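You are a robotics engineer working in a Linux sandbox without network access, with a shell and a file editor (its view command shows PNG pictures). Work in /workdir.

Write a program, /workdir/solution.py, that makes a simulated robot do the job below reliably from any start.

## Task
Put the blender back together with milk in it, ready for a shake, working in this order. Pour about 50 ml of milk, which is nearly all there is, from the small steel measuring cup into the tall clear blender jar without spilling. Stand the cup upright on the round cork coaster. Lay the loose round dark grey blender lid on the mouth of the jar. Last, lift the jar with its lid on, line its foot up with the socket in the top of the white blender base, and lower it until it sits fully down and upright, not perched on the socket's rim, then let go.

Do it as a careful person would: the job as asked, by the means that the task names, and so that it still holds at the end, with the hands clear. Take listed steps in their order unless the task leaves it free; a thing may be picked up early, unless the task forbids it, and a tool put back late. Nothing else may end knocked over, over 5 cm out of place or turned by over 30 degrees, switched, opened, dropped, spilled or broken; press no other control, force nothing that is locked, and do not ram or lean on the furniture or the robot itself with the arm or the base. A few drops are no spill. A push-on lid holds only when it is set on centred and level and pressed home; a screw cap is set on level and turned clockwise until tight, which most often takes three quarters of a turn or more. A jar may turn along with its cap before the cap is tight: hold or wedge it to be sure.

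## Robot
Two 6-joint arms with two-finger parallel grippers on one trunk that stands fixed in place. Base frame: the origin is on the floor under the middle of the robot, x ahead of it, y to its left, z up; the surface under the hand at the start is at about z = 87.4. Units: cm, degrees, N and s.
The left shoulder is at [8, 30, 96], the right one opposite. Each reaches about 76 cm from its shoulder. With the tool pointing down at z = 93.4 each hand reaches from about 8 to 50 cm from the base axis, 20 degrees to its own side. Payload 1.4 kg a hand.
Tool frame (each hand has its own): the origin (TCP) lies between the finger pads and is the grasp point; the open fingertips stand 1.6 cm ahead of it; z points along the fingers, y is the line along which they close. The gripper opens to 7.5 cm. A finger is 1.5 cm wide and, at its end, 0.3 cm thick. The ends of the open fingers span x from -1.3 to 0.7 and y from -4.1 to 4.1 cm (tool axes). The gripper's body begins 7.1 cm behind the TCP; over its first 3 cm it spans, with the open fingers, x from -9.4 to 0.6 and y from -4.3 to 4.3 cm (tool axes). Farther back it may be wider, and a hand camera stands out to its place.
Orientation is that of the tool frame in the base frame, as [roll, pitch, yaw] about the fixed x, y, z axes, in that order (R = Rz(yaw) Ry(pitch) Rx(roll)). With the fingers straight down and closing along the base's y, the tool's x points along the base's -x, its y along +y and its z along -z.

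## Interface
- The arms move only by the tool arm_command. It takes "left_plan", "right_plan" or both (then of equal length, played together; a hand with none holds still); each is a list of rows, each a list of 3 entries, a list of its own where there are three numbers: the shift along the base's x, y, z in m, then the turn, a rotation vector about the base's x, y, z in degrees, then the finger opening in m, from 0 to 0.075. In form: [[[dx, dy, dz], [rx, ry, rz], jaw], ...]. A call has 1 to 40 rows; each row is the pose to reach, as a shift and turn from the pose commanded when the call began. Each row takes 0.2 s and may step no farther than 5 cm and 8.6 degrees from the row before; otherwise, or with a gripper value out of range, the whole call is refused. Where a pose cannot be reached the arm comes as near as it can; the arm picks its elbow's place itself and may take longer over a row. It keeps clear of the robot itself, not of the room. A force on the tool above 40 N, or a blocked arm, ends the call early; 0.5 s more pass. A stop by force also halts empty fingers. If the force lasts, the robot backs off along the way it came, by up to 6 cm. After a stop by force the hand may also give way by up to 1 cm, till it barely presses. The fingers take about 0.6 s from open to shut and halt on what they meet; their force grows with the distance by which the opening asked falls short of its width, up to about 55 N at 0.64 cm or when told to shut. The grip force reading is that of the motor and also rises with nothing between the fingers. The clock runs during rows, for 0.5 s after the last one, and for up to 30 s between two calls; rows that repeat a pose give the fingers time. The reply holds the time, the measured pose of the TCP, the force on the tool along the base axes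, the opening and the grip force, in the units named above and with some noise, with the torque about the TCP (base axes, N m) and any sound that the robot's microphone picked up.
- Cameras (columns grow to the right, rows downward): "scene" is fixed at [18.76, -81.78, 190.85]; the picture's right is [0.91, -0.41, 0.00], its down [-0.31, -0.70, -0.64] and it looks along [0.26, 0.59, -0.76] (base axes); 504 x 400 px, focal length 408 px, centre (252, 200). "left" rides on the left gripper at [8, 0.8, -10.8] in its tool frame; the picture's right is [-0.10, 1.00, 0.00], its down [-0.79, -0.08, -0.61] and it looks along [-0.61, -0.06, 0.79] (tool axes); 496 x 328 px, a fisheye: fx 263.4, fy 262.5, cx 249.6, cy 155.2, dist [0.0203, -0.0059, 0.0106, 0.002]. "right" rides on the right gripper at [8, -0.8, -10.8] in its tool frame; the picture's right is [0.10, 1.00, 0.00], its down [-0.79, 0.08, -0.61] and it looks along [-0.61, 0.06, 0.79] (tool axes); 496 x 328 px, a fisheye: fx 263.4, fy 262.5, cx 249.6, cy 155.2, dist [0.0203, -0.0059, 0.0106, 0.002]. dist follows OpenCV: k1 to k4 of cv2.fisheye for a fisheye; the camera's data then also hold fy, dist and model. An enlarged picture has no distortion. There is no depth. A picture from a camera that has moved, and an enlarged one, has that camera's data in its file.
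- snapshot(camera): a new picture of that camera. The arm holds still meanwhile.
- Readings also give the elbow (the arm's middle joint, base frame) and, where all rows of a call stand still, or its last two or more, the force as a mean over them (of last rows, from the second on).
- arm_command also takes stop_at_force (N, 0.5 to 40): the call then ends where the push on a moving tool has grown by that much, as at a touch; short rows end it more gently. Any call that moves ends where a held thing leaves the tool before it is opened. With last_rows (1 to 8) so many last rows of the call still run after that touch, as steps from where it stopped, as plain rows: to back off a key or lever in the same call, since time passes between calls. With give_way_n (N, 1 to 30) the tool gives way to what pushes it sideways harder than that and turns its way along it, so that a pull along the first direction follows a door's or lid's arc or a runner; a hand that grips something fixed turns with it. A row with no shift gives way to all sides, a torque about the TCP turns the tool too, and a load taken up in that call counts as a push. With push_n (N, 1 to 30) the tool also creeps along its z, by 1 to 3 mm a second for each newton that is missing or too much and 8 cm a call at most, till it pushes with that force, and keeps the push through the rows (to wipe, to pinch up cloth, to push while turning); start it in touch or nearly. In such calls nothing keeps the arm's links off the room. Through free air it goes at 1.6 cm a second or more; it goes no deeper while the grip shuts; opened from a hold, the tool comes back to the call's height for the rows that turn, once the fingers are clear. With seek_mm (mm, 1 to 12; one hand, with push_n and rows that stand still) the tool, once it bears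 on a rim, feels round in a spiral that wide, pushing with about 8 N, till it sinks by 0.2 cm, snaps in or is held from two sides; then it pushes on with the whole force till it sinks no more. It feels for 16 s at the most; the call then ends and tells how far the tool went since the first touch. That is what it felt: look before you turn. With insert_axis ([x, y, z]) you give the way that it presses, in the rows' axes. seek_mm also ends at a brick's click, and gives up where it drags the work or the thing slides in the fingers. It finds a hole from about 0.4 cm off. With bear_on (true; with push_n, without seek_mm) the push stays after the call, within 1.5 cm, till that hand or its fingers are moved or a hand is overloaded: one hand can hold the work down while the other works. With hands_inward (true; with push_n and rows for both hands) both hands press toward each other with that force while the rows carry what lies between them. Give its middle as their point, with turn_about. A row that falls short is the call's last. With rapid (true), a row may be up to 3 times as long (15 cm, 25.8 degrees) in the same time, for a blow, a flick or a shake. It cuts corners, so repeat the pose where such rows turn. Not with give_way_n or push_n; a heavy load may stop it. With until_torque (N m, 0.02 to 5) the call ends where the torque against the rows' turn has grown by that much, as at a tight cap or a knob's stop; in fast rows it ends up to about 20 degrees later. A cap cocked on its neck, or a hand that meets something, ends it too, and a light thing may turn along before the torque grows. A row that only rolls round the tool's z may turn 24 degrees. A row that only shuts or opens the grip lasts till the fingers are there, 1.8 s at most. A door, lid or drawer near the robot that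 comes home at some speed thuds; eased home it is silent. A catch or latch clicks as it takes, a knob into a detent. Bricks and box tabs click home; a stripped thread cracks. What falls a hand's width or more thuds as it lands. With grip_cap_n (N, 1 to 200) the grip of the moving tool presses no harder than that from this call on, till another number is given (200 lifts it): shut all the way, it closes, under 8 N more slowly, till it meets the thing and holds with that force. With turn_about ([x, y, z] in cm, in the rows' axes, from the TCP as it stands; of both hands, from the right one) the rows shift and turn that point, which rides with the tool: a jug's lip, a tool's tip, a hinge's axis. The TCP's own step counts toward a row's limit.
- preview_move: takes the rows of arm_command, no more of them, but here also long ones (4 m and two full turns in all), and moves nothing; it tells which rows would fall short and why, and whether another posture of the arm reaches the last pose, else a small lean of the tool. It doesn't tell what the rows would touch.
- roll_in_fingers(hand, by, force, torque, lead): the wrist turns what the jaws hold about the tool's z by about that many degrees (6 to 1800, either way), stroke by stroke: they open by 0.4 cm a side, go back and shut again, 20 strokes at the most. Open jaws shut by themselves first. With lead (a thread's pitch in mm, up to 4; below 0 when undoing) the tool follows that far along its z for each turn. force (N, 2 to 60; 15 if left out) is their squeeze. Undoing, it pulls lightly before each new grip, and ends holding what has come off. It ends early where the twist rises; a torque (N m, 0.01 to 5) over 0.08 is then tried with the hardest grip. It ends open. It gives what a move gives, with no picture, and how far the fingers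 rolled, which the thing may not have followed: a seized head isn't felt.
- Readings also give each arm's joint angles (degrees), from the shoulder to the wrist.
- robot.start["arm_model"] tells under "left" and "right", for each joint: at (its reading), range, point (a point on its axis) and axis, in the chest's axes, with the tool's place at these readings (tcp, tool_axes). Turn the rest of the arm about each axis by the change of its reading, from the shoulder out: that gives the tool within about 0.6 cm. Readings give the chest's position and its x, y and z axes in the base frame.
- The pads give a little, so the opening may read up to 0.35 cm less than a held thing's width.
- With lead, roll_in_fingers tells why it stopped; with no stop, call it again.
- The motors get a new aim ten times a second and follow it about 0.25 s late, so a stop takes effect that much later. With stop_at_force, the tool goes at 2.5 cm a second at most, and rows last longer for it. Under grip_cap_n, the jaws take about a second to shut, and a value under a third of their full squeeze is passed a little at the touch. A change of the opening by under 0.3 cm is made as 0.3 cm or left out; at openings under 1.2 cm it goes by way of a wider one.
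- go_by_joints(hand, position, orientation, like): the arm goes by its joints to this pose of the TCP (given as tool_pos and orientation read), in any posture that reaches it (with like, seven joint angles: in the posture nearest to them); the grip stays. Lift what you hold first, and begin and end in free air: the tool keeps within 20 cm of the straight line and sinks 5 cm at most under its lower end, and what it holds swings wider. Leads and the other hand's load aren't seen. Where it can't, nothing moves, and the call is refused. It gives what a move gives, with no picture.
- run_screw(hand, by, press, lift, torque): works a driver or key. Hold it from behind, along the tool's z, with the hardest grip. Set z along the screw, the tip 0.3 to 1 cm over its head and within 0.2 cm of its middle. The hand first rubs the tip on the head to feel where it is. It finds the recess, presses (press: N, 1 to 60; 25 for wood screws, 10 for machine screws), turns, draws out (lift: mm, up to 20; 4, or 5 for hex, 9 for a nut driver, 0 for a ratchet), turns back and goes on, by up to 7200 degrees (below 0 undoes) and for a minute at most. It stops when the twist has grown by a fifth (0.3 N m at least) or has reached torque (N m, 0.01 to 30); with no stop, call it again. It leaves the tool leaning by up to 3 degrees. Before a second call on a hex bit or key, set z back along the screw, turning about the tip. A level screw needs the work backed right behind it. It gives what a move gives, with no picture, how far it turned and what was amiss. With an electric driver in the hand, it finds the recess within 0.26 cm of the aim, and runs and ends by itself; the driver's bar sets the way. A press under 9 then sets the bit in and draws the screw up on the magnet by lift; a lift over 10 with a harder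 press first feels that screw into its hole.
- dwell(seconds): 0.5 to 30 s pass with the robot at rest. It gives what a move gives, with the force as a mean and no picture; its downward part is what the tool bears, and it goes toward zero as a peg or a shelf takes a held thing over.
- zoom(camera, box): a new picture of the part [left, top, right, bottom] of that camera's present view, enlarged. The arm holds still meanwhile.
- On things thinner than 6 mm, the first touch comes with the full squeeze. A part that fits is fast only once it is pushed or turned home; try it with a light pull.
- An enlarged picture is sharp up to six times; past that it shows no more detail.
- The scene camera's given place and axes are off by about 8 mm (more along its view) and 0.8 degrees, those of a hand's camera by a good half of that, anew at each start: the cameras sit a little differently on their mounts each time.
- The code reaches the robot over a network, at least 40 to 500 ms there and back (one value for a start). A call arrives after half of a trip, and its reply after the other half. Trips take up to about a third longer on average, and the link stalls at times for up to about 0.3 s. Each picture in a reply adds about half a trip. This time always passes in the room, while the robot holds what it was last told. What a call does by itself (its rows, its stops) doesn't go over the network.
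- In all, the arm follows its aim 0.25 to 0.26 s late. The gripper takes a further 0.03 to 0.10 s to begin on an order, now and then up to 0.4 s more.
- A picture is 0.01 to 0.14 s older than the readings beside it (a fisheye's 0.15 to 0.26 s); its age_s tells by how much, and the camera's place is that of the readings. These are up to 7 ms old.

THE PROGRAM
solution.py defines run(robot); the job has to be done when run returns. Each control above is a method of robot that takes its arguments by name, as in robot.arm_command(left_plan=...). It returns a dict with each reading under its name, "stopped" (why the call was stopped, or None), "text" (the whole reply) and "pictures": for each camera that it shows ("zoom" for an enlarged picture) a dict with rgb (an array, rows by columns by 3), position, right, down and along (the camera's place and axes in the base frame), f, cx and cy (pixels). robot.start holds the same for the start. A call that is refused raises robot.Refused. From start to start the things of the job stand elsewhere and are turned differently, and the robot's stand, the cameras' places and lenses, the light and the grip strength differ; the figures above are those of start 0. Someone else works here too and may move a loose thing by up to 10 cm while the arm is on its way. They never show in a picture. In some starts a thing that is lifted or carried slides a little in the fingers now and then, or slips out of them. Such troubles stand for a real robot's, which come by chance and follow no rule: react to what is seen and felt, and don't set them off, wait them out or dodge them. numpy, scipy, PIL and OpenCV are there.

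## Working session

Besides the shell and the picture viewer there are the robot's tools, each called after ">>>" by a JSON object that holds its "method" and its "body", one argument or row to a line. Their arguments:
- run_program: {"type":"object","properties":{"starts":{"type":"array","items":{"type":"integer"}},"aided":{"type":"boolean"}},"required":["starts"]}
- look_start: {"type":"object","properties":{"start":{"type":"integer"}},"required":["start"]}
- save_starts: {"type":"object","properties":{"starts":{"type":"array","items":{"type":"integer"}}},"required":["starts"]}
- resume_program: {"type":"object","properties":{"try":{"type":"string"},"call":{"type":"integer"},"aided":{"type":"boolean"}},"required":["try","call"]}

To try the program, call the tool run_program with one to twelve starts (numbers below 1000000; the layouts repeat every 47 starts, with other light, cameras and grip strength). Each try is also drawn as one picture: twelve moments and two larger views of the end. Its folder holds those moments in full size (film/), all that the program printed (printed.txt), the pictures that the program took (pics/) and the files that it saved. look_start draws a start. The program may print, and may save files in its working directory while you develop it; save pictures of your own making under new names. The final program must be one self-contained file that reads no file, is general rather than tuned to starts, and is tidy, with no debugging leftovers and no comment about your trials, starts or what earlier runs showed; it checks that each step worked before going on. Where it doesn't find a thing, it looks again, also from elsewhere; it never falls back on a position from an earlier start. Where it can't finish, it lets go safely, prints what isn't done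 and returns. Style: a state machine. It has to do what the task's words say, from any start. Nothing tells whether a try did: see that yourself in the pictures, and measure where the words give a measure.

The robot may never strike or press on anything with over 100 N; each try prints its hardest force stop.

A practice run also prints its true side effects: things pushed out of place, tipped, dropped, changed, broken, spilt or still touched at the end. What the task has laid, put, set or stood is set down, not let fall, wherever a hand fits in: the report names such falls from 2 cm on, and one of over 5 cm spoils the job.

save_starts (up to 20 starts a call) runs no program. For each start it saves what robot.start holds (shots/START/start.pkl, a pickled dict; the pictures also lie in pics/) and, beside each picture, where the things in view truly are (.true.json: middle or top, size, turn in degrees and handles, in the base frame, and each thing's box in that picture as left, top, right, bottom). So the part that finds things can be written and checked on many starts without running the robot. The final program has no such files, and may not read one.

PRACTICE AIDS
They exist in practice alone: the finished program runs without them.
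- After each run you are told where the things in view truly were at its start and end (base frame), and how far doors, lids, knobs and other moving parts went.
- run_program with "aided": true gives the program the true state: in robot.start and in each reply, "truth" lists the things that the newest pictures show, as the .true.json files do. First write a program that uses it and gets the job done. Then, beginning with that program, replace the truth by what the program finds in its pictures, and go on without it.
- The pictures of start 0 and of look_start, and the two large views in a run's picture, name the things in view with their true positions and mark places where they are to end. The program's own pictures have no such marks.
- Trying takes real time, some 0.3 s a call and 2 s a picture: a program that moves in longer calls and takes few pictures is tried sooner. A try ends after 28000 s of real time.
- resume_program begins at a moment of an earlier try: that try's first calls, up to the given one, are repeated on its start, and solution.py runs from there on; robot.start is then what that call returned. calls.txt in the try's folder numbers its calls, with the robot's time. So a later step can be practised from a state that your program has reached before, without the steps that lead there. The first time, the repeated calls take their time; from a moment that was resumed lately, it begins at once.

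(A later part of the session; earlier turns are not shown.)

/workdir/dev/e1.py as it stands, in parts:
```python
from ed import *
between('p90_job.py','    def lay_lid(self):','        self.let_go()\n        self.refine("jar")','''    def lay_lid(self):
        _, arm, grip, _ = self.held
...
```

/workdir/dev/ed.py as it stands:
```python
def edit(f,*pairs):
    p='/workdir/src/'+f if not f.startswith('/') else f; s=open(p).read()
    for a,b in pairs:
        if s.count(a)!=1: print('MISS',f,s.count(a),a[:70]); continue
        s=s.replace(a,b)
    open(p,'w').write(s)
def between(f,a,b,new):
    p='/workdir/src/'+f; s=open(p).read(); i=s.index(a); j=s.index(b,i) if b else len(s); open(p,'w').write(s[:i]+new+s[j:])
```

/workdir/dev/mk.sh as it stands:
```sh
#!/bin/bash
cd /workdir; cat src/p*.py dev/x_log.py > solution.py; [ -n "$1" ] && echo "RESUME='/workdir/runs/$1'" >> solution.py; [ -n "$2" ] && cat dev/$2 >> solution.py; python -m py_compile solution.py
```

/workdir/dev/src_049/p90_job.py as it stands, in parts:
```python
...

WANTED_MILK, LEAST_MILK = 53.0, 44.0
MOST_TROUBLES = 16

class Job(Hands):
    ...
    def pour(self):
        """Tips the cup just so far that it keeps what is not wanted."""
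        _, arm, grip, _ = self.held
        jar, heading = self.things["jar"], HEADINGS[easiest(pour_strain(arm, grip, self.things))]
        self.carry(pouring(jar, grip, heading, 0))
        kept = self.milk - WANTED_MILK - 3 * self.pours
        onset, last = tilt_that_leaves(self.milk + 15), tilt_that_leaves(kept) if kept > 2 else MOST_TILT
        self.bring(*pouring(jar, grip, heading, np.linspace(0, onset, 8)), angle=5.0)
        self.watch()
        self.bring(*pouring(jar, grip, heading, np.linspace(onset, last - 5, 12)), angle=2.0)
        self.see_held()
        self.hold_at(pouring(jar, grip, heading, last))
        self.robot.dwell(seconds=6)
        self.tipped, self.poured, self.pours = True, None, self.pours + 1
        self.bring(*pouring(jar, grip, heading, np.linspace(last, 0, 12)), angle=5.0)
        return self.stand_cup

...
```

```bash
cd /workdir/dev; python - <<'E'
from ed import *
edit('p90_job.py',("WANTED_MILK, LEAST_MILK = 53.0, 44.0\n","# Millilitres; the last ones run so slowly that they stay in the cup.\nWANTED_MILK, LEAST_MILK, SLOW_MILK = 51.0, 44.0, 6.0\n"),
("kept = self.milk - WANTED_MILK - 3 * self.pours","kept = self.milk - WANTED_MILK - SLOW_MILK - 3 * self.pours"))
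E
./mk.sh 049_start30/state344.pkl
```

```text
(no output)
```

>>> {"method": "resume_program", "body": {
  "try": "049_start30",
  "call": 344,
  "aided": true
}}

```text
start 30: the program ran to its end; ended at 644 s after 64 calls; force stops 0; side effects: none; picture: runs/050_start30/film.png
truly, at the start (base frame, cm): measuring cup middle [45.9, -27.7, 94.0], turned -1.0 degrees; blender jar middle [46.5, -11.0, 102.4], turned 85.0 degrees; cork coaster middle [46.2, 15.6, 91.6], turned 101.0 degrees; blender jar lid middle [50.0, -50.0, 93.5], turned -180.0 degrees; blender base jar seat top [76.5, -26.5, 104.9], turned -80.0 degrees; knotted salt sachet middle [47.5, 38.5, 95.5], turned 180.0 degrees; crumpled freezer bag middle [57.0, 54.0, 93.1], turned 180.0 degrees; small cutting board middle [56.0, 58.5, 91.6], turned -180.0 degrees; blender base dial middle [66.7, -28.2, 98.4], turned to 0.0 degrees (shut 0.0, open 140.0); kettle switch middle [69.4, -41.0, 95.2], turned to 0.0 degrees (shut 0.0, open 14.0); pot cupboard right door middle [39.9, 27.1, 48.7], turned to 0.0 degrees (shut 0.0, open 100.0); breakfast top drawer middle [57.8, -11.7, 70.4], slid to 0.0 (shut 0.0, open 40.0)
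truly, at the end (base frame, cm): measuring cup middle [42.6, 13.9, 94.5], turned -151.0 degrees; blender jar middle [74.6, -28.2, 115.9], turned 44.0 degrees; cork coaster middle [46.4, 15.7, 91.6], turned 101.0 degrees; blender jar lid middle [76.5, -26.4, 128.4], turned -116.0 degrees; blender base jar seat top [76.5, -26.5, 104.9], turned -80.0 degrees; aluminium dutch pot lid middle [-7.3, -76.5, 104.8], turned -155.0 degrees; aluminium dutch pot middle [-7.3, -76.5, 97.7], turned -155.0 degrees
truly, parts that move: blender base dial turns from 0 (shut) to 140 (open) degrees: 0 at the start, 0 to 0 on the way, 0 at the end; kettle switch turns from 0 (shut) to 14 (open) degrees: 0 at the start, 0 to 0 on the way, 0 at the end; pot cupboard right door turns from 0 (shut) to 100 (open) degrees: 0 at the start, 0 to 0 on the way, 0 at the end; breakfast top drawer slides from 0 (shut) to 400 (open) mm: 0 at the start, 0 to 0 on the way, 0 at the end; kettle lid turns from 0 (shut) to 82 (open) degrees: -0 at the start, -0 to -0 on the way, -0 at the end; toaster cancel button slides from 0 (shut) to 2 (open) mm: -0 at the start, -0 to -0 on the way, -0 at the end; toaster browning dial turns from 0 (shut) to 250 (open) degrees: 100 at the start, 100 to 100 on the way, 100 at the end; toaster lever slides from 0 (shut) to 74 (open) mm: -0 at the start, -0 to -0 on the way, -0 at the end
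The blender is ready.
```

```bash
cd /workdir; cut -c1-200 runs/050_start30/log.txt; dev/mk.sh
```

```text
 545 #345 == seat_jar real 615 cpu 1 pics 0
 545 #348 held closed jar (44.92,-12.79,93.95 h-89.8 t0.3) d [-0.08 -0.02 -0.01] [-0.1 -0.   0.4] [0.57 0.22] w 1.56 F 57.9 TRUE [43.8, -16.0, 105.0] y90.0 t0 z93.9 L0
 554 #353 held closed jar (51.42,-17.71,99.27 h-102.2 t0.4) d [-0.05 -0.02 -0.03] [-0.3  0.2  0.4] [0.62 0.24] w 1.56 F 57.5 TRUE [49.6, -20.9, 110.2] y77.0 t0 z99.1 L1
 566 #361 held closed jar (67.46,-30.10,112.48 h-134.1 t0.3) d [-0.18  0.08 -0.02] [0.2 0.1 0.7] [0.5  0.25] w 1.56 F 58.5 TRUE [64.4, -33.2, 123.2] y44.0 t1 z112.1 L2
 574 #367 held closed jar (77.36,-25.51,110.46 h-133.8 t0.5) d [ 0.12  0.01 -0.04] [-0.  -0.2 -0.3] [0.33 0.24] w 1.56 F 58.3 TRUE [74.4, -28.7, 121.3] y45.0 t1 z110.0 L3
 574 #370 held closed jar (77.35,-25.41,110.43 h-133.5 t0.5) d [-0.01  0.1  -0.03] [ 0.2 -0.   0.3] [0.33 0.25] w 1.56 F 58.3 TRUE [74.4, -28.7, 121.2] y45.0 t1 z109.9 L4
 591 #374 helper True [ 0.32 -0.13 -0.48] eye [ 38.   9. 113.] base (77.72,-25.69,91.40 h0.0 t0.0) [0.7  0.18] L5
 591 #377 held closed jar (77.14,-25.91,109.61 h-134.3 t2.5) d [-0.21 -0.5  -0.82] [ 0.1  2.  -0.8] [0.29 0.47] w 1.56 F 58.2 TRUE [74.4, -28.7, 121.1] y45.0 t2 z109.7 L6
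 603 #385 held closed jar (79.03,-26.17,109.62 h-135.1 t8.4) d [ 0.36 -0.2   0.14] [-1.3 -1.4 -0.1] [0.29 0.48] w 1.56 F 58.0 TRUE [74.1, -28.5, 120.5] y44.0 t8 z108.0 L7
 615 #395 held closed jar (78.26,-25.93,105.06 h-136.6 t2.5) d [ 0.42 -0.33 -0.06] [-0.5 -0.5 -1.4] [0.3  0.42] w 1.56 F 57.8 TRUE [74.2, -28.5, 116.3] y44.0 t2 z104.9 L8
 629 #401 == inspect real 733 cpu 35 pics 27
 643 #406 refine cup True (47.04,16.31,91.90 h-149.5 t0.0) d [-0.12  0.04  0.  ] [0.8] TRUE [42.6, 13.9, 94.5] y-151.0 t0 z91.9 L9
 643 #407 refine coaster True (47.35,16.00,91.40 h0.0 t0.0) d [ 0.   -0.15  0.  ] [0.9] TRUE [46.4, 15.7, 91.6] y101.0 t0 z91.4 L10
 643 #408 see_askew closed jar True (77.85,-25.98,104.78 h-136.6 t0.8) d [-0.18  0.16 -0.12] [0.27] TRUE [74.6, -28.2, 115.9] y44.0 t0 z104.9 L11
 643 #408 PRINT The blender is ready.
```

View /workdir/runs/050_start30/film.png

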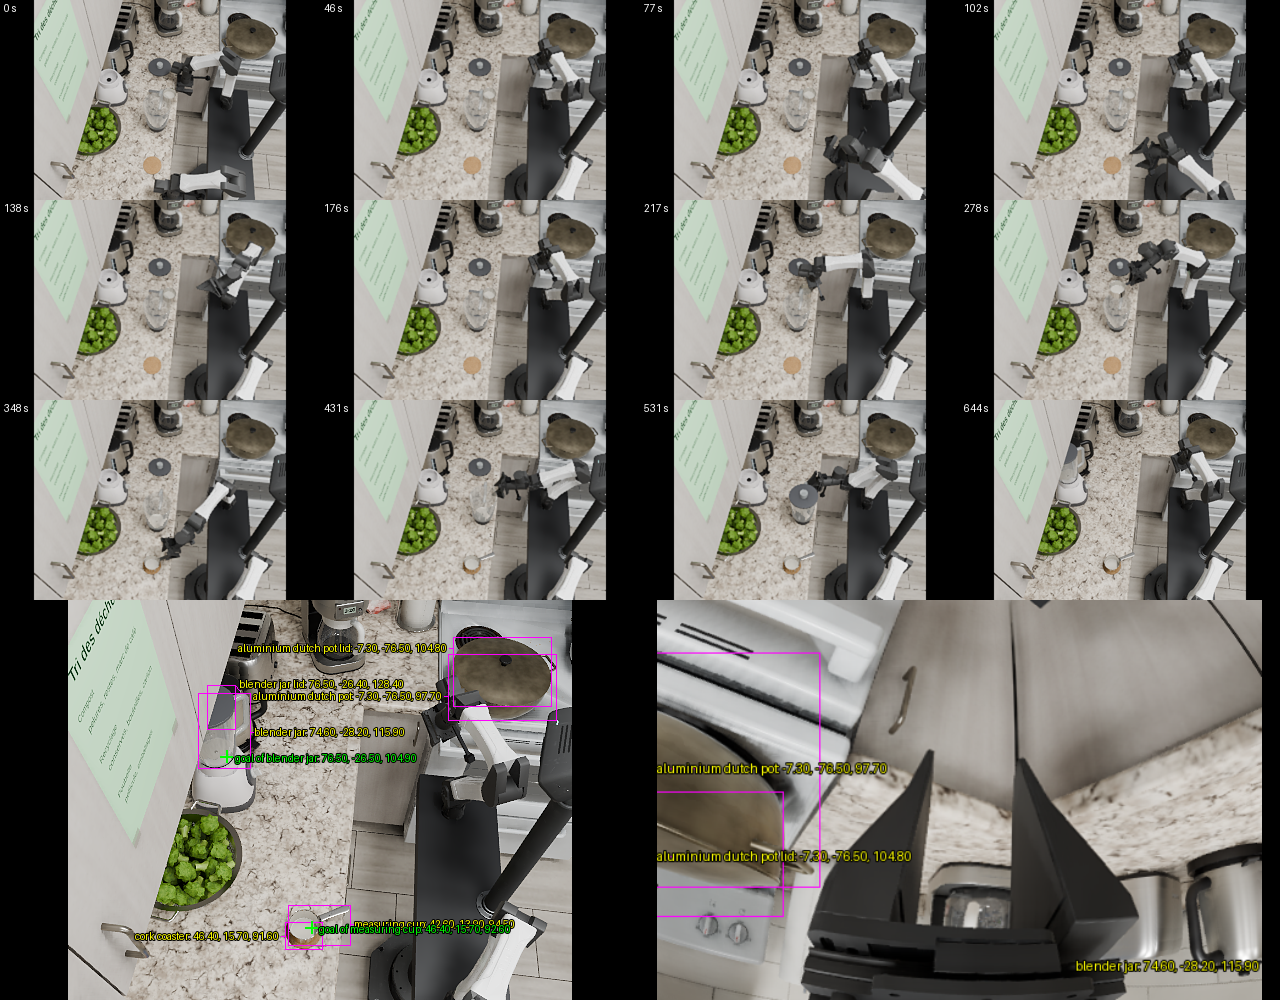

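>>> {"method": "run_program", "body": {
  "starts": [36,37,39,40,41,42,43,44,45,46,21,33],
  "aided": true
}}

```text
start 36: the program ran to its end; ended at 736 s after 443 calls; force stops 0; side effects: none; picture: runs/051_start36/film.png
truly, at the start (base frame, cm): measuring cup middle [51.5, -32.3, 94.0], turned -93.0 degrees; blender jar middle [44.7, -10.1, 102.4], turned -180.0 degrees; cork coaster middle [44.1, 8.4, 91.6], turned 11.0 degrees; blender jar lid middle [50.0, -50.0, 93.5], turned -180.0 degrees; blender base jar seat top [76.5, -26.5, 104.9], turned -80.0 degrees; knotted salt sachet middle [47.5, 38.5, 95.5], turned 180.0 degrees; crumpled freezer bag middle [57.0, 54.0, 93.1], turned 180.0 degrees; blender base dial middle [66.7, -28.2, 98.4], turned to 0.0 degrees (shut 0.0, open 140.0); breakfast top drawer middle [57.8, -11.7, 70.4], slid to 0.0 (shut 0.0, open 40.0); small cutting board middle [56.0, 58.5, 91.6], turned -180.0 degrees; kettle switch middle [69.4, -41.0, 95.2], turned to 0.0 degrees (shut 0.0, open 14.0); pot cupboard right door middle [39.9, 27.1, 48.7], turned to 0.0 degrees (shut 0.0, open 100.0)
truly, at the end (base frame, cm): measuring cup middle [40.0, 8.3, 94.5], turned -177.0 degrees; blender jar middle [74.6, -24.6, 115.9], turned -46.0 degrees; cork coaster middle [44.3, 8.6, 91.6], turned 12.0 degrees; blender jar lid middle [76.4, -26.5, 128.4], turned -146.0 degrees; aluminium dutch pot lid middle [-7.3, -76.5, 104.8], turned -155.0 degrees; aluminium dutch pot middle [-7.3, -76.5, 97.7], turned -155.0 degrees
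truly, parts that move: blender base dial turns from 0 (shut) to 140 (open) degrees: 0 at the start, 0 to 0 on the way, 0 at the end; breakfast top drawer slides from 0 (shut) to 400 (open) mm: 0 at the start, 0 to 0 on the way, 0 at the end; kettle switch turns from 0 (shut) to 14 (open) degrees: 0 at the start, 0 to 0 on the way, 0 at the end; pot cupboard right door turns from 0 (shut) to 100 (open) degrees: 0 at the start, 0 to 0 on the way, 0 at the end; kettle lid turns from 0 (shut) to 82 (open) degrees: -0 at the start, -0 to -0 on the way, -0 at the end; toaster cancel button slides from 0 (shut) to 2 (open) mm: -0 at the start, -0 to -0 on the way, -0 at the end; toaster browning dial turns from 0 (shut) to 250 (open) degrees: 100 at the start, 100 to 100 on the way, 100 at the end; toaster lever slides from 0 (shut) to 74 (open) mm: -0 at the start, -0 to -0 on the way, -0 at the end
take_cup: stopped in row 5 (right hand): the held thing left the tool; the commanded pose is now the measured one
stand_cup: the cup has slid in the fingers
About 50 of 65 ml are in the jar.
The blender is ready.

start 37: the program ran to its end; ended at 688 s after 496 calls; force stops 0; side effects: none; picture: runs/051_start37/film.png
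truly, at the start (base frame, cm): measuring cup middle [50.2, -24.1, 94.0], turned -19.0 degrees; blender jar middle [43.8, -3.7, 102.4], turned -91.0 degrees; cork coaster middle [46.7, 20.0, 91.6], turned 137.0 degrees; blender jar lid middle [50.0, -40.0, 93.5], turned -180.0 degrees; blender base jar seat top [76.5, -16.5, 104.9], turned -80.0 degrees; knotted salt sachet middle [47.5, 48.5, 95.5], turned 180.0 degrees; blender base dial middle [66.7, -18.2, 98.4], turned to 0.0 degrees (shut 0.0, open 140.0); kettle switch middle [69.4, -31.0, 95.2], turned to 0.0 degrees (shut 0.0, open 14.0); pot cupboard right door middle [39.9, 37.1, 48.7], turned to 0.0 degrees (shut 0.0, open 100.0); broccoli floret middle [68.2, 18.7, 105.2], turned -104.0 degrees; broccoli floret middle [68.3, 15.1, 101.3], turned -31.0 degrees; crumpled freezer bag middle [57.0, 64.0, 93.1], turned 180.0 degrees; breakfast top drawer middle [57.8, -1.7, 70.4], slid to 0.0 (shut 0.0, open 40.0); broccoli floret middle [71.4, 13.5, 96.0], turned -87.0 degrees
truly, at the end (base frame, cm): measuring cup middle [43.3, 18.3, 94.5], turned -149.0 degrees; blender jar middle [74.1, -15.2, 115.9], turned -30.0 degrees; cork coaster middle [46.8, 20.1, 91.6], turned 137.0 degrees; blender jar lid middle [76.4, -16.5, 128.4], turned -76.0 degrees; blender base jar seat top [76.5, -16.5, 104.9], turned -80.0 degrees; aluminium dutch pot lid middle [-7.3, -66.5, 104.8], turned -155.0 degrees; aluminium dutch pot middle [-7.3, -66.5, 97.7], turned -155.0 degrees; knotted salt sachet middle [47.5, 48.5, 95.5], turned 180.0 degrees; coffee carafe middle [46.1, -76.3, 104.2], turned 138.0 degrees
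truly, parts that move: blender base dial turns from 0 (shut) to 140 (open) degrees: 0 at the start, 0 to 0 on the way, 0 at the end; kettle switch turns from 0 (shut) to 14 (open) degrees: 0 at the start, 0 to 0 on the way, 0 at the end; pot cupboard right door turns from 0 (shut) to 100 (open) degrees: 0 at the start, 0 to 0 on the way, 0 at the end; breakfast top drawer slides from 0 (shut) to 400 (open) mm: 0 at the start, 0 to 0 on the way, 0 at the end; kettle lid turns from 0 (shut) to 82 (open) degrees: -0 at the start, -0 to -0 on the way, -0 at the end; coffee maker brew button slides from 0 (shut) to 3 (open) mm: -0 at the start, -0 to -0 on the way, -0 at the end; toaster cancel button slides from 0 (shut) to 2 (open) mm: -0 at the start, -0 to -0 on the way, -0 at the end; toaster browning dial turns from 0 (shut) to 250 (open) degrees: 100 at the start, 100 to 100 on the way, 100 at the end
About 53 of 67 ml are in the jar.
The blender is ready.

start 39: the program ran to its end; ended at 711 s after 450 calls; force stops 0; side effects: none; picture: runs/051_start39/film.png
truly, at the start (base frame, cm): measuring cup middle [47.9, -28.8, 94.0], turned -79.0 degrees; blender jar middle [49.3, -10.2, 102.4], turned 175.0 degrees; cork coaster middle [44.2, 8.1, 91.6], turned 16.0 degrees; blender jar lid middle [50.0, -50.0, 93.5], turned -180.0 degrees; blender base jar seat top [76.5, -26.5, 104.9], turned -80.0 degrees; knotted salt sachet middle [47.5, 38.5, 95.5], turned 180.0 degrees; crumpled freezer bag middle [57.0, 54.0, 93.1], turned 180.0 degrees; blender base dial middle [66.7, -28.2, 98.4], turned to 0.0 degrees (shut 0.0, open 140.0); breakfast top drawer middle [57.8, -11.7, 70.4], slid to 0.0 (shut 0.0, open 40.0); small cutting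 board middle [56.0, 58.5, 91.6], turned -180.0 degrees; kettle switch middle [69.4, -41.0, 95.2], turned to 0.0 degrees (shut 0.0, open 14.0); pot cupboard right door middle [39.9, 27.1, 48.7], turned to 0.0 degrees (shut 0.0, open 100.0)
truly, at the end (base frame, cm): measuring cup middle [40.0, 7.1, 94.5], turned -167.0 degrees; blender jar middle [74.1, -27.9, 115.9], turned 31.0 degrees; cork coaster middle [44.3, 8.2, 91.6], turned 16.0 degrees; blender jar lid middle [76.4, -26.6, 128.4], turned -178.0 degrees; blender base jar seat top [76.5, -26.5, 104.9], turned -80.0 degrees; knotted salt sachet middle [47.5, 38.5, 95.5], turned 180.0 degrees; aluminium dutch pot lid middle [-7.3, -76.5, 104.8], turned -155.0 degrees; aluminium dutch pot middle [-7.3, -76.5, 97.7], turned -155.0 degrees
truly, parts that move: blender base dial turns from 0 (shut) to 140 (open) degrees: 0 at the start, 0 to 0 on the way, 0 at the end; breakfast top drawer slides from 0 (shut) to 400 (open) mm: 0 at the start, 0 to 0 on the way, 0 at the end; kettle switch turns from 0 (shut) to 14 (open) degrees: 0 at the start, 0 to 0 on the way, 0 at the end; pot cupboard right door turns from 0 (shut) to 100 (open) degrees: 0 at the start, 0 to 0 on the way, 0 at the end; kettle lid turns from 0 (shut) to 82 (open) degrees: -0 at the start, -0 to -0 on the way, -0 at the end; toaster cancel button slides from 0 (shut) to 2 (open) mm: -0 at the start, -0 to -0 on the way, -0 at the end; coffee maker brew button slides from 0 (shut) to 3 (open) mm: -0 at the start, -0 to -0 on the way, -0 at the end; toaster browning dial turns from 0 (shut) to 250 (open) degrees: 100 at the start, 100 to 100 on the way, 100 at the end
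take_cup: the cup has slid in the fingers
About 54 of 66 ml are in the jar.
The blender is ready.

start 40: the program ran to its end; ended at 637 s after 473 calls; force stops 0; side effects: none; picture: runs/051_start40/film.png
truly, at the start (base frame, cm): measuring cup middle [42.9, -26.3, 94.0], turned 88.0 degrees; blender jar middle [46.6, -4.6, 102.4], turned 177.0 degrees; cork coaster middle [45.2, 19.3, 91.6], turned -116.0 degrees; blender jar lid middle [50.0, -45.0, 93.5], turned -180.0 degrees; blender base jar seat top [76.5, -21.5, 104.9], turned -80.0 degrees; knotted salt sachet middle [47.5, 43.5, 95.5], turned 180.0 degrees; crumpled freezer bag middle [57.0, 59.0, 93.1], turned 180.0 degrees; kettle switch middle [69.4, -36.0, 95.2], turned to 0.0 degrees (shut 0.0, open 14.0); pot cupboard right door middle [39.9, 32.1, 48.7], turned to 0.0 degrees (shut 0.0, open 100.0); blender base dial middle [66.7, -23.2, 98.4], turned to 0.0 degrees (shut 0.0, open 140.0); small cutting board middle [56.0, 63.5, 91.6], turned -180.0 degrees; broccoli floret middle [68.2, 13.7, 105.2], turned -104.0 degrees; broccoli floret middle [68.3, 10.1, 101.3], turned -31.0 degrees; broccoli floret middle [70.7, 12.2, 97.1], turned 115.0 degrees
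truly, at the end (base frame, cm): measuring cup middle [42.3, 18.1, 94.5], turned -150.0 degrees; blender jar middle [74.4, -23.3, 115.9], turned 42.0 degrees; cork coaster middle [45.5, 19.8, 91.6], turned -117.0 degrees; blender jar lid middle [76.4, -21.6, 128.4], turned 119.0 degrees; knotted salt sachet middle [47.5, 43.5, 95.5], turned 180.0 degrees; aluminium dutch pot middle [-7.3, -71.5, 97.7], turned -155.0 degrees; aluminium dutch pot lid middle [-7.3, -71.5, 104.8], turned -155.0 degrees
truly, parts that move: kettle switch turns from 0 (shut) to 14 (open) degrees: 0 at the start, 0 to 0 on the way, 0 at the end; pot cupboard right door turns from 0 (shut) to 100 (open) degrees: 0 at the start, 0 to 0 on the way, 0 at the end; blender base dial turns from 0 (shut) to 140 (open) degrees: 0 at the start, 0 to 0 on the way, 0 at the end; kettle lid turns from 0 (shut) to 82 (open) degrees: -0 at the start, -0 to -0 on the way, -0 at the end; breakfast top drawer slides from 0 (shut) to 400 (open) mm: 0 at the start, 0 to 0 on the way, 0 at the end; toaster cancel button slides from 0 (shut) to 2 (open) mm: -0 at the start, -0 to -0 on the way, -0 at the end; coffee maker brew button slides from 0 (shut) to 3 (open) mm: -0 at the start, -0 to -0 on the way, -0 at the end; toaster browning dial turns from 0 (shut) to 250 (open) degrees: 100 at the start, 100 to 100 on the way, 100 at the end
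About 55 of 66 ml are in the jar.
place_jar: the jar has moved
The blender is ready.

start 41: the program ran to its end; ended at 690 s after 428 calls; force stops 0; side effects: none; picture: runs/051_start41/film.png
truly, at the start (base frame, cm): measuring cup middle [46.7, -25.1, 94.0], turned -20.0 degrees; blender jar middle [49.6, -5.0, 102.4], turned 180.0 degrees; cork coaster middle [38.2, 23.2, 91.6], turned -119.0 degrees; blender jar lid middle [45.0, -45.0, 93.5], turned -180.0 degrees; blender base jar seat top [71.5, -21.5, 104.9], turned -80.0 degrees; knotted salt sachet middle [42.5, 43.5, 95.5], turned 180.0 degrees; broccoli floret middle [63.2, 13.7, 105.2], turned -104.0 degrees; crumpled freezer bag middle [52.0, 59.0, 93.1], turned 180.0 degrees; broccoli floret middle [63.3, 10.1, 101.3], turned -31.0 degrees; coffee carafe middle [41.1, -81.3, 104.2], turned 138.0 degrees; broccoli floret middle [69.1, 16.6, 102.7], turned 177.0 degrees; broccoli floret middle [67.5, 11.4, 103.8], turned 90.0 degrees; small cutting board middle [51.0, 63.5, 91.6], turned -180.0 degrees; broccoli floret middle [65.0, 5.7, 98.8], turned 165.0 degrees; broccoli floret middle [66.2, 6.6, 103.2], turned -129.0 degrees; kettle switch middle [64.4, -36.0, 95.2], turned to 0.0 degrees (shut 0.0, open 14.0)
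truly, at the end (base frame, cm): measuring cup middle [35.3, 21.2, 94.5], turned -136.0 degrees; blender jar middle [69.7, -23.3, 115.9], turned 44.0 degrees; cork coaster middle [38.3, 23.4, 91.6], turned -120.0 degrees; blender jar lid middle [71.5, -21.4, 128.4], turned -121.0 degrees; knotted salt sachet middle [42.5, 43.5, 95.5], turned 180.0 degrees; aluminium dutch pot lid middle [-12.3, -71.5, 104.8], turned -155.0 degrees; aluminium dutch pot middle [-12.3, -71.5, 97.7], turned -155.0 degrees; crumpled freezer bag middle [52.0, 59.0, 93.1], turned 180.0 degrees; small cutting board middle [51.0, 63.5, 91.6], turned -180.0 degrees
truly, parts that move: kettle switch turns from 0 (shut) to 14 (open) degrees: 0 at the start, 0 to 0 on the way, 0 at the end; blender base dial turns from 0 (shut) to 140 (open) degrees: 0 at the start, 0 to 0 on the way, 0 at the end; coffee maker brew button slides from 0 (shut) to 3 (open) mm: -0 at the start, -0 to -0 on the way, -0 at the end; kettle lid turns from 0 (shut) to 82 (open) degrees: -0 at the start, -0 to -0 on the way, -0 at the end; breakfast top drawer slides from 0 (shut) to 400 (open) mm: 0 at the start, 0 to 0 on the way, 0 at the end; toaster cancel button slides from 0 (shut) to 2 (open) mm: -0 at the start, -0 to -0 on the way, -0 at the end; toaster browning dial turns from 0 (shut) to 250 (open) degrees: 100 at the start, 100 to 100 on the way, 100 at the end; toaster lever slides from 0 (shut) to 74 (open) mm: -0 at the start, -0 to -0 on the way, -0 at the end
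About 56 of 66 ml are in the jar.
The blender is ready.

start 42: the program ran to its end; ended at 558 s after 340 calls; force stops 0; side effects: none; picture: runs/051_start42/film.png
truly, at the start (base frame, cm): measuring cup middle [42.5, -24.6, 94.0], turned 164.0 degrees; blender jar middle [49.6, -10.0, 102.4], turned 180.0 degrees; cork coaster middle [42.9, 15.6, 91.6], turned -33.0 degrees; blender jar lid middle [45.0, -50.0, 93.5], turned -180.0 degrees; blender base jar seat top [71.5, -26.5, 104.9], turned -80.0 degrees; knotted salt sachet middle [42.5, 38.5, 95.5], turned 180.0 degrees; crumpled freezer bag middle [52.0, 54.0, 93.1], turned 180.0 degrees; small cutting board middle [51.0, 58.5, 91.6], turned -180.0 degrees; broccoli floret middle [63.2, 8.7, 105.2], turned -104.0 degrees; broccoli floret middle [63.3, 5.1, 101.3], turned -31.0 degrees; kettle switch middle [64.4, -41.0, 95.2], turned to 0.0 degrees (shut 0.0, open 14.0); blender base dial middle [61.7, -28.2, 98.4], turned to 0.0 degrees (shut 0.0, open 140.0); broccoli floret middle [69.1, 11.6, 102.7], turned 177.0 degrees; coffee carafe middle [41.1, -86.3, 104.2], turned 138.0 degrees; broccoli floret middle [67.5, 6.4, 103.8], turned 90.0 degrees
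truly, at the end (base frame, cm): measuring cup middle [39.7, 14.7, 94.5], turned -152.0 degrees; blender jar middle [70.3, -28.6, 115.9], turned 59.0 degrees; cork coaster middle [43.2, 16.0, 91.6], turned -32.0 degrees; blender jar lid middle [71.6, -26.4, 128.4], turned 133.0 degrees; knotted salt sachet middle [42.5, 38.5, 95.5], turned 180.0 degrees; crumpled freezer bag middle [52.0, 54.0, 93.1], turned 180.0 degrees; small cutting board middle [51.0, 58.5, 91.6], turned -180.0 degrees; aluminium dutch pot lid middle [-12.3, -76.5, 104.8], turned -155.0 degrees; aluminium dutch pot middle [-12.3, -76.5, 97.7], turned -155.0 degrees
truly, parts that move: kettle switch turns from 0 (shut) to 14 (open) degrees: 0 at the start, 0 to 0 on the way, 0 at the end; blender base dial turns from 0 (shut) to 140 (open) degrees: 0 at the start, 0 to 0 on the way, 0 at the end; kettle lid turns from 0 (shut) to 82 (open) degrees: -0 at the start, -0 to -0 on the way, -0 at the end; toaster browning dial turns from 0 (shut) to 250 (open) degrees: 100 at the start, 100 to 100 on the way, 100 at the end; toaster cancel button slides from 0 (shut) to 2 (open) mm: -0 at the start, -0 to -0 on the way, -0 at the end; breakfast top drawer slides from 0 (shut) to 400 (open) mm: 0 at the start, 0 to 0 on the way, 0 at the end; toaster lever slides from 0 (shut) to 74 (open) mm: -0 at the start, -0 to -0 on the way, -0 at the end; coffee maker brew button slides from 0 (shut) to 3 (open) mm: -0 at the start, -0 to -0 on the way, -0 at the end
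About 51 of 67 ml are in the jar.
The blender is ready.

start 43: the program ran to its end; ended at 536 s after 381 calls; force stops 0; side effects: none; picture: runs/051_start43/film.png
truly, at the start (base frame, cm): measuring cup middle [47.0, -25.5, 94.0], turned 168.0 degrees; blender jar middle [46.6, -9.0, 102.4], turned -176.0 degrees; cork coaster middle [43.6, 19.1, 91.6], turned -3.0 degrees; blender jar lid middle [50.0, -50.0, 93.5], turned -180.0 degrees; blender base jar seat top [76.5, -26.5, 104.9], turned -80.0 degrees; knotted salt sachet middle [47.5, 38.5, 95.5], turned 180.0 degrees; crumpled freezer bag middle [57.0, 54.0, 93.1], turned 180.0 degrees; blender base dial middle [66.7, -28.2, 98.4], turned to 0.0 degrees (shut 0.0, open 140.0); breakfast top drawer middle [57.8, -11.7, 70.4], slid to 0.0 (shut 0.0, open 40.0); small cutting board middle [56.0, 58.5, 91.6], turned -180.0 degrees; kettle switch middle [69.4, -41.0, 95.2], turned to 0.0 degrees (shut 0.0, open 14.0); pot cupboard right door middle [39.9, 27.1, 48.7], turned to 0.0 degrees (shut 0.0, open 100.0)
truly, at the end (base frame, cm): measuring cup middle [40.1, 16.9, 94.5], turned -145.0 degrees; blender jar middle [74.5, -24.6, 115.9], turned -44.0 degrees; cork coaster middle [43.8, 19.3, 91.6], turned -3.0 degrees; blender jar lid middle [76.4, -26.5, 128.4], turned -145.0 degrees; aluminium dutch pot middle [-7.3, -76.5, 97.7], turned -155.0 degrees; aluminium dutch pot lid middle [-7.3, -76.5, 104.8], turned -155.0 degrees
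truly, parts that move: blender base dial turns from 0 (shut) to 140 (open) degrees: 0 at the start, 0 to 0 on the way, 0 at the end; breakfast top drawer slides from 0 (shut) to 400 (open) mm: 0 at the start, 0 to 0 on the way, 0 at the end; kettle switch turns from 0 (shut) to 14 (open) degrees: 0 at the start, 0 to 0 on the way, 0 at the end; pot cupboard right door turns from 0 (shut) to 100 (open) degrees: 0 at the start, 0 to 0 on the way, 0 at the end; kettle lid turns from 0 (shut) to 82 (open) degrees: -0 at the start, -0 to -0 on the way, -0 at the end; toaster cancel button slides from 0 (shut) to 2 (open) mm: -0 at the start, -0 to -0 on the way, -0 at the end; toaster browning dial turns from 0 (shut) to 250 (open) degrees: 100 at the start, 100 to 100 on the way, 100 at the end; coffee maker brew button slides from 0 (shut) to 3 (open) mm: -0 at the start, -0 to -0 on the way, -0 at the end
About 53 of 67 ml are in the jar.
The blender is ready.

start 44: the program ran to its end; ended at 811 s after 470 calls; force stops 0; side effects: none; picture: runs/051_start44/film.png
truly, at the start (base frame, cm): measuring cup middle [51.0, -21.2, 94.0], turned -126.0 degrees; blender jar middle [49.0, -2.5, 102.4], turned -178.0 degrees; cork coaster middle [49.6, 28.8, 91.6], turned -169.0 degrees; blender jar lid middle [50.0, -40.0, 93.5], turned -180.0 degrees; blender base jar seat top [76.5, -16.5, 104.9], turned -80.0 degrees; knotted salt sachet middle [47.5, 48.5, 95.5], turned 180.0 degrees; blender base dial middle [66.7, -18.2, 98.4], turned to 0.0 degrees (shut 0.0, open 140.0); kettle switch middle [69.4, -31.0, 95.2], turned to 0.0 degrees (shut 0.0, open 14.0); pot cupboard right door middle [39.9, 37.1, 48.7], turned to 0.0 degrees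 (shut 0.0, open 100.0); broccoli floret middle [68.2, 18.7, 105.2], turned -104.0 degrees; broccoli floret middle [68.3, 15.1, 101.3], turned -31.0 degrees; crumpled freezer bag middle [57.0, 64.0, 93.1], turned 180.0 degrees; breakfast top drawer middle [57.8, -1.7, 70.4], slid to 0.0 (shut 0.0, open 40.0)
truly, at the end (base frame, cm): measuring cup middle [47.3, 25.5, 94.5], turned -122.0 degrees; blender jar middle [74.1, -15.3, 115.9], turned -30.0 degrees; cork coaster middle [49.7, 29.0, 91.6], turned -169.0 degrees; blender jar lid middle [76.4, -16.6, 128.4], turned -79.0 degrees; blender base jar seat top [76.5, -16.5, 104.9], turned -80.0 degrees; aluminium dutch pot middle [-7.3, -66.5, 97.7], turned -155.0 degrees; aluminium dutch pot lid middle [-7.3, -66.5, 104.8], turned -155.0 degrees; knotted salt sachet middle [47.5, 48.5, 95.5], turned 180.0 degrees
truly, parts that move: blender base dial turns from 0 (shut) to 140 (open) degrees: 0 at the start, 0 to 0 on the way, 0 at the end; kettle switch turns from 0 (shut) to 14 (open) degrees: 0 at the start, 0 to 0 on the way, 0 at the end; pot cupboard right door turns from 0 (shut) to 100 (open) degrees: 0 at the start, 0 to 0 on the way, 0 at the end; breakfast top drawer slides from 0 (shut) to 400 (open) mm: 0 at the start, 0 to 0 on the way, 0 at the end; coffee maker brew button slides from 0 (shut) to 3 (open) mm: -0 at the start, -0 to -0 on the way, -0 at the end; toaster cancel button slides from 0 (shut) to 2 (open) mm: -0 at the start, -0 to -0 on the way, -0 at the end; toaster browning dial turns from 0 (shut) to 250 (open) degrees: 100 at the start, 100 to 100 on the way, 100 at the end; kettle lid turns from 0 (shut) to 82 (open) degrees: -0 at the start, -0 to -0 on the way, -0 at the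 end
take_cup: stopped in row 5 (right hand): the held thing left the tool; the commanded pose is now the measured one
About 52 of 63 ml are in the jar.
The blender is ready.

start 45: the program ran to its end; ended at 642 s after 476 calls; force stops 0; side effects: none; picture: runs/051_start45/film.png
truly, at the start (base frame, cm): measuring cup middle [48.6, -15.6, 94.0], turned -172.0 degrees; blender jar middle [48.8, -0.5, 102.4], turned 172.0 degrees; cork coaster middle [51.9, 21.9, 91.6], turned -42.0 degrees; blender jar lid middle [50.0, -40.0, 93.5], turned -180.0 degrees; blender base jar seat top [76.5, -16.5, 104.9], turned -80.0 degrees; knotted salt sachet middle [47.5, 48.5, 95.5], turned 180.0 degrees; blender base dial middle [66.7, -18.2, 98.4], turned to 0.0 degrees (shut 0.0, open 140.0); kettle switch middle [69.4, -31.0, 95.2], turned to 0.0 degrees (shut 0.0, open 14.0); pot cupboard right door middle [39.9, 37.1, 48.7], turned to 0.0 degrees (shut 0.0, open 100.0); broccoli floret middle [68.2, 18.7, 105.2], turned -104.0 degrees; broccoli floret middle [68.3, 15.1, 101.3], turned -31.0 degrees; broccoli floret middle [70.7, 17.2, 97.1], turned 115.0 degrees; crumpled freezer bag middle [57.0, 64.0, 93.1], turned 180.0 degrees; breakfast top drawer middle [57.8, -1.7, 70.4], slid to 0.0 (shut 0.0, open 40.0); broccoli floret middle [71.4, 13.5, 96.0], turned -87.0 degrees
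truly, at the end (base frame, cm): measuring cup middle [48.6, 19.9, 94.5], turned -152.0 degrees; blender jar middle [74.5, -18.3, 115.9], turned 45.0 degrees; cork coaster middle [51.9, 22.0, 91.6], turned -42.0 degrees; blender jar lid middle [76.4, -16.4, 128.4], turned 75.0 degrees; aluminium dutch pot middle [-7.3, -66.5, 97.7], turned -155.0 degrees; aluminium dutch pot lid middle [-7.3, -66.5, 104.8], turned -155.0 degrees; knotted salt sachet middle [47.5, 48.5, 95.5], turned 180.0 degrees; coffee maker brew button middle [41.0, -70.0, 118.6], slid to -0.0 (shut 0.0, open 0.3)
truly, parts that move: blender base dial turns from 0 (shut) to 140 (open) degrees: 0 at the start, 0 to 0 on the way, 0 at the end; kettle switch turns from 0 (shut) to 14 (open) degrees: 0 at the start, 0 to 0 on the way, 0 at the end; pot cupboard right door turns from 0 (shut) to 100 (open) degrees: 0 at the start, 0 to 0 on the way, 0 at the end; breakfast top drawer slides from 0 (shut) to 400 (open) mm: 0 at the start, 0 to 0 on the way, 0 at the end; coffee maker brew button slides from 0 (shut) to 3 (open) mm: -0 at the start, -0 to -0 on the way, -0 at the end; kettle lid turns from 0 (shut) to 82 (open) degrees: -0 at the start, -0 to -0 on the way, -0 at the end; toaster browning dial turns from 0 (shut) to 250 (open) degrees: 100 at the start, 100 to 100 on the way, 100 at the end; toaster cancel button slides from 0 (shut) to 2 (open) mm: -0 at the start, -0 to -0 on the way, -0 at the end
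About 66 of 66 ml are in the jar.
take_jar: the closed jar has slid in the fingers
seat_jar: the closed jar has slid in the fingers
The blender is ready.

start 46: the program ran to its end; ended at 724 s after 420 calls; force stops 0; side effects: none; picture: runs/051_start46/film.png
truly, at the start (base frame, cm): measuring cup middle [48.1, -30.7, 94.0], turned -11.0 degrees; blender jar middle [45.6, -6.7, 102.4], turned 7.0 degrees; cork coaster middle [52.0, 10.7, 91.6], turned 145.0 degrees; blender jar lid middle [50.0, -50.0, 93.5], turned -180.0 degrees; blender base jar seat top [76.5, -26.5, 104.9], turned -80.0 degrees; knotted salt sachet middle [47.5, 38.5, 95.5], turned 180.0 degrees; crumpled freezer bag middle [57.0, 54.0, 93.1], turned 180.0 degrees; coffee carafe middle [46.1, -86.3, 104.2], turned 138.0 degrees; aluminium dutch pot middle [-7.3, -76.5, 97.7], turned -155.0 degrees; small cutting board middle [56.0, 58.5, 91.6], turned -180.0 degrees; aluminium dutch pot lid middle [-7.3, -76.5, 104.8], turned -155.0 degrees; pot cupboard right door middle [39.9, 27.1, 48.7], turned to 0.0 degrees (shut 0.0, open 100.0); corner cupboard door middle [25.3, -69.9, 48.7], turned to 0.0 degrees (shut 0.0, open 100.0)
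truly, at the end (base frame, cm): measuring cup middle [48.1, 9.3, 94.5], turned -164.0 degrees; blender jar middle [74.4, -28.4, 115.9], turned 44.0 degrees; cork coaster middle [52.1, 10.7, 91.6], turned 145.0 degrees; blender jar lid middle [76.3, -26.5, 128.4], turned -165.0 degrees; blender base jar seat top [76.5, -26.5, 104.9], turned -80.0 degrees; aluminium dutch pot lid middle [-7.3, -76.5, 104.8], turned -155.0 degrees; aluminium dutch pot middle [-7.3, -76.5, 97.7], turned -155.0 degrees
truly, parts that move: pot cupboard right door turns from 0 (shut) to 100 (open) degrees: 0 at the start, 0 to 0 on the way, 0 at the end; corner cupboard door turns from 0 (shut) to 100 (open) degrees: 0 at the start, 0 to 0 on the way, 0 at the end; blender base dial turns from 0 (shut) to 140 (open) degrees: 0 at the start, 0 to 0 on the way, 0 at the end; kettle switch turns from 0 (shut) to 14 (open) degrees: 0 at the start, 0 to 0 on the way, 0 at the end; kettle lid turns from 0 (shut) to 82 (open) degrees: -0 at the start, -0 to -0 on the way, -0 at the end; coffee maker brew button slides from 0 (shut) to 3 (open) mm: -0 at the start, -0 to -0 on the way, -0 at the end; toaster cancel button slides from 0 (shut) to 2 (open) mm: -0 at the start, -0 to -0 on the way, -0 at the end; breakfast top drawer slides from 0 (shut) to 400 (open) mm: 0 at the start, 0 to 0 on the way, 0 at the end
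About 52 of 69 ml are in the jar.
The blender is ready.

start 21: the program ran to its end; ended at 543 s after 361 calls; force stops 0; side effects: none; picture: runs/051_start21/film.png
truly, at the start (base frame, cm): measuring cup middle [51.4, -22.5, 94.0], turned -173.0 degrees; blender jar middle [44.5, -5.4, 102.4], turned 98.0 degrees; cork coaster middle [53.5, 19.3, 91.6], turned 128.0 degrees; blender jar lid middle [50.0, -40.0, 93.5], turned -180.0 degrees; blender base jar seat top [76.5, -16.5, 104.9], turned -80.0 degrees; knotted salt sachet middle [47.5, 48.5, 95.5], turned 180.0 degrees; blender base dial middle [66.7, -18.2, 98.4], turned to 0.0 degrees (shut 0.0, open 140.0); kettle switch middle [69.4, -31.0, 95.2], turned to 0.0 degrees (shut 0.0, open 14.0); pot cupboard right door middle [39.9, 37.1, 48.7], turned to 0.0 degrees (shut 0.0, open 100.0); broccoli floret middle [70.2, 20.8, 100.8], turned -107.0 degrees; broccoli floret middle [68.2, 18.7, 105.2], turned -104.0 degrees; broccoli floret middle [68.3, 15.1, 101.3], turned -31.0 degrees; breakfast top drawer middle [57.8, -1.7, 70.4], slid to 0.0 (shut 0.0, open 40.0); crumpled freezer bag middle [57.0, 64.0, 93.1], turned 180.0 degrees; broccoli floret middle [71.4, 13.5, 96.0], turned -87.0 degrees; broccoli floret middle [70.0, 10.7, 98.8], turned 165.0 degrees
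truly, at the end (base frame, cm): measuring cup middle [50.1, 17.2, 94.5], turned -151.0 degrees; blender jar middle [74.6, -18.2, 115.9], turned 44.0 degrees; cork coaster middle [53.8, 19.5, 91.6], turned 128.0 degrees; blender jar lid middle [76.5, -16.4, 128.4], turned -126.0 degrees; blender base jar seat top [76.5, -16.5, 104.9], turned -80.0 degrees; aluminium dutch pot middle [-7.3, -66.5, 97.7], turned -155.0 degrees; aluminium dutch pot lid middle [-7.3, -66.5, 104.8], turned -155.0 degrees
truly, parts that move: blender base dial turns from 0 (shut) to 140 (open) degrees: 0 at the start, 0 to 0 on the way, 0 at the end; kettle switch turns from 0 (shut) to 14 (open) degrees: 0 at the start, 0 to 0 on the way, 0 at the end; pot cupboard right door turns from 0 (shut) to 100 (open) degrees: 0 at the start, 0 to 0 on the way, 0 at the end; breakfast top drawer slides from 0 (shut) to 400 (open) mm: 0 at the start, 0 to 0 on the way, 0 at the end; coffee maker brew button slides from 0 (shut) to 3 (open) mm: -0 at the start, -0 to -0 on the way, -0 at the end; toaster cancel button slides from 0 (shut) to 2 (open) mm: -0 at the start, -0 to -0 on the way, -0 at the end; kettle lid turns from 0 (shut) to 82 (open) degrees: -0 at the start, -0 to -0 on the way, -0 at the end; toaster browning dial turns from 0 (shut) to 250 (open) degrees: 100 at the start, 100 to 100 on the way, 100 at the end
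About 54 of 67 ml are in the jar.
The blender is ready.

start 33: the program ran to its end; ended at 729 s after 474 calls; force stops 0; side effects: blender jar is still touched; picture: runs/051_start33/film.png
truly, at the start (base frame, cm): measuring cup middle [44.5, -21.6, 94.0], turned 37.0 degrees; blender jar middle [48.8, 1.8, 102.4], turned -175.0 degrees; cork coaster middle [52.1, 23.2, 91.6], turned -19.0 degrees; blender jar lid middle [50.0, -40.0, 93.5], turned -180.0 degrees; blender base jar seat top [76.5, -16.5, 104.9], turned -80.0 degrees; knotted salt sachet middle [47.5, 48.5, 95.5], turned 180.0 degrees; pot cupboard right door middle [39.9, 37.1, 48.7], turned to 0.0 degrees (shut 0.0, open 100.0); kettle switch middle [69.4, -31.0, 95.2], turned to 0.0 degrees (shut 0.0, open 14.0); broccoli floret middle [70.2, 20.8, 100.8], turned -107.0 degrees; broccoli floret middle [68.3, 15.1, 101.3], turned -31.0 degrees; broccoli floret middle [68.2, 18.7, 105.2], turned -104.0 degrees; broccoli floret middle [70.7, 17.2, 97.1], turned 115.0 degrees; crumpled freezer bag middle [57.0, 64.0, 93.1], turned 180.0 degrees; blender base dial middle [66.7, -18.2, 98.4], turned to 0.0 degrees (shut 0.0, open 140.0); coffee carafe middle [46.1, -76.3, 104.2], turned 138.0 degrees; broccoli floret middle [71.4, 13.5, 96.0], turned -87.0 degrees
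truly, at the end (base frame, cm): measuring cup middle [48.4, 25.4, 94.5], turned 149.0 degrees; blender jar middle [53.4, -2.1, 110.3], turned 65.0 degrees; cork coaster middle [52.2, 23.2, 91.6], turned -19.0 degrees; blender jar lid middle [61.9, 1.5, 119.0], turned -135.0 degrees; blender base jar seat top [76.5, -16.5, 104.9], turned -80.0 degrees; blender base dial middle [66.7, -18.2, 98.4], turned to 0.0 degrees (shut 0.0, open 140.0); broccoli floret middle [74.1, 4.4, 103.7], turned 105.0 degrees; broccoli floret middle [71.1, 7.1, 102.2], turned 12.0 degrees; broccoli floret middle [71.2, 11.6, 103.2], turned -129.0 degrees; broccoli floret middle [70.0, 10.7, 98.8], turned 165.0 degrees; broccoli floret middle [73.0, 7.2, 98.1], turned -123.0 degrees; broccoli floret middle [77.4, 4.6, 100.5], turned -75.0 degrees; blender base middle [76.5, -16.5, 99.6], turned -80.0 degrees; broccoli floret middle [68.3, 15.1, 101.3], turned -31.0 degrees; broccoli floret middle [75.2, 11.5, 103.5], turned -165.0 degrees; broccoli floret middle [68.2, 18.7, 105.2], turned -104.0 degrees
truly, parts that move: pot cupboard right door turns from 0 (shut) to 100 (open) degrees: 0 at the start, 0 to 0 on the way, 0 at the end; kettle switch turns from 0 (shut) to 14 (open) degrees: 0 at the start, 0 to 0 on the way, 0 at the end; blender base dial turns from 0 (shut) to 140 (open) degrees: 0 at the start, 0 to 0 on the way, 0 at the end; coffee maker lid turns from 0 (shut) to 100 (open) degrees: -0 at the start, -0 to -0 on the way, -0 at the end; toaster cancel button slides from 0 (shut) to 2 (open) mm: -0 at the start, -0 to -0 on the way, -0 at the end; kettle lid turns from 0 (shut) to 82 (open) degrees: -0 at the start, -0 to -0 on the way, -0 at the end; toaster browning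 dial turns from 0 (shut) to 250 (open) degrees: 100 at the start, 100 to 100 on the way, 100 at the end; toaster lever slides from 0 (shut) to 74 (open) mm: -0 at the start, -0 to -0 on the way, -0 at the end
About 62 of 67 ml are in the jar.
seat_jar: the closed jar has slid in the fingers
seat_jar: the closed jar has slid in the fingers
take_jar: no grip on the closed jar leads to its goal
take_jar: no grip on the closed jar leads to its goal
free_hand: there is no free place for the closed jar
free_hand: there is no free place for the closed jar
free_hand: there is no free place for the closed jar
free_hand: there is no free place for the closed jar
free_hand: there is no free place for the closed jar
free_hand: there is no free place for the closed jar
free_hand: there is no free place for the closed jar
free_hand: there is no free place for the closed jar
free_hand: there is no free place for the closed jar
free_hand: there is no free place for the closed jar
free_hand: there is no free place for the closed jar
free_hand: there is no free place for the closed jar
give_up: there is no free place for the closed jar
give_up: there is no free place for the closed jar
give_up: there is no free place for the closed jar
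give_up: there is no free place for the closed jar
Not done: seat the jar in the base
```

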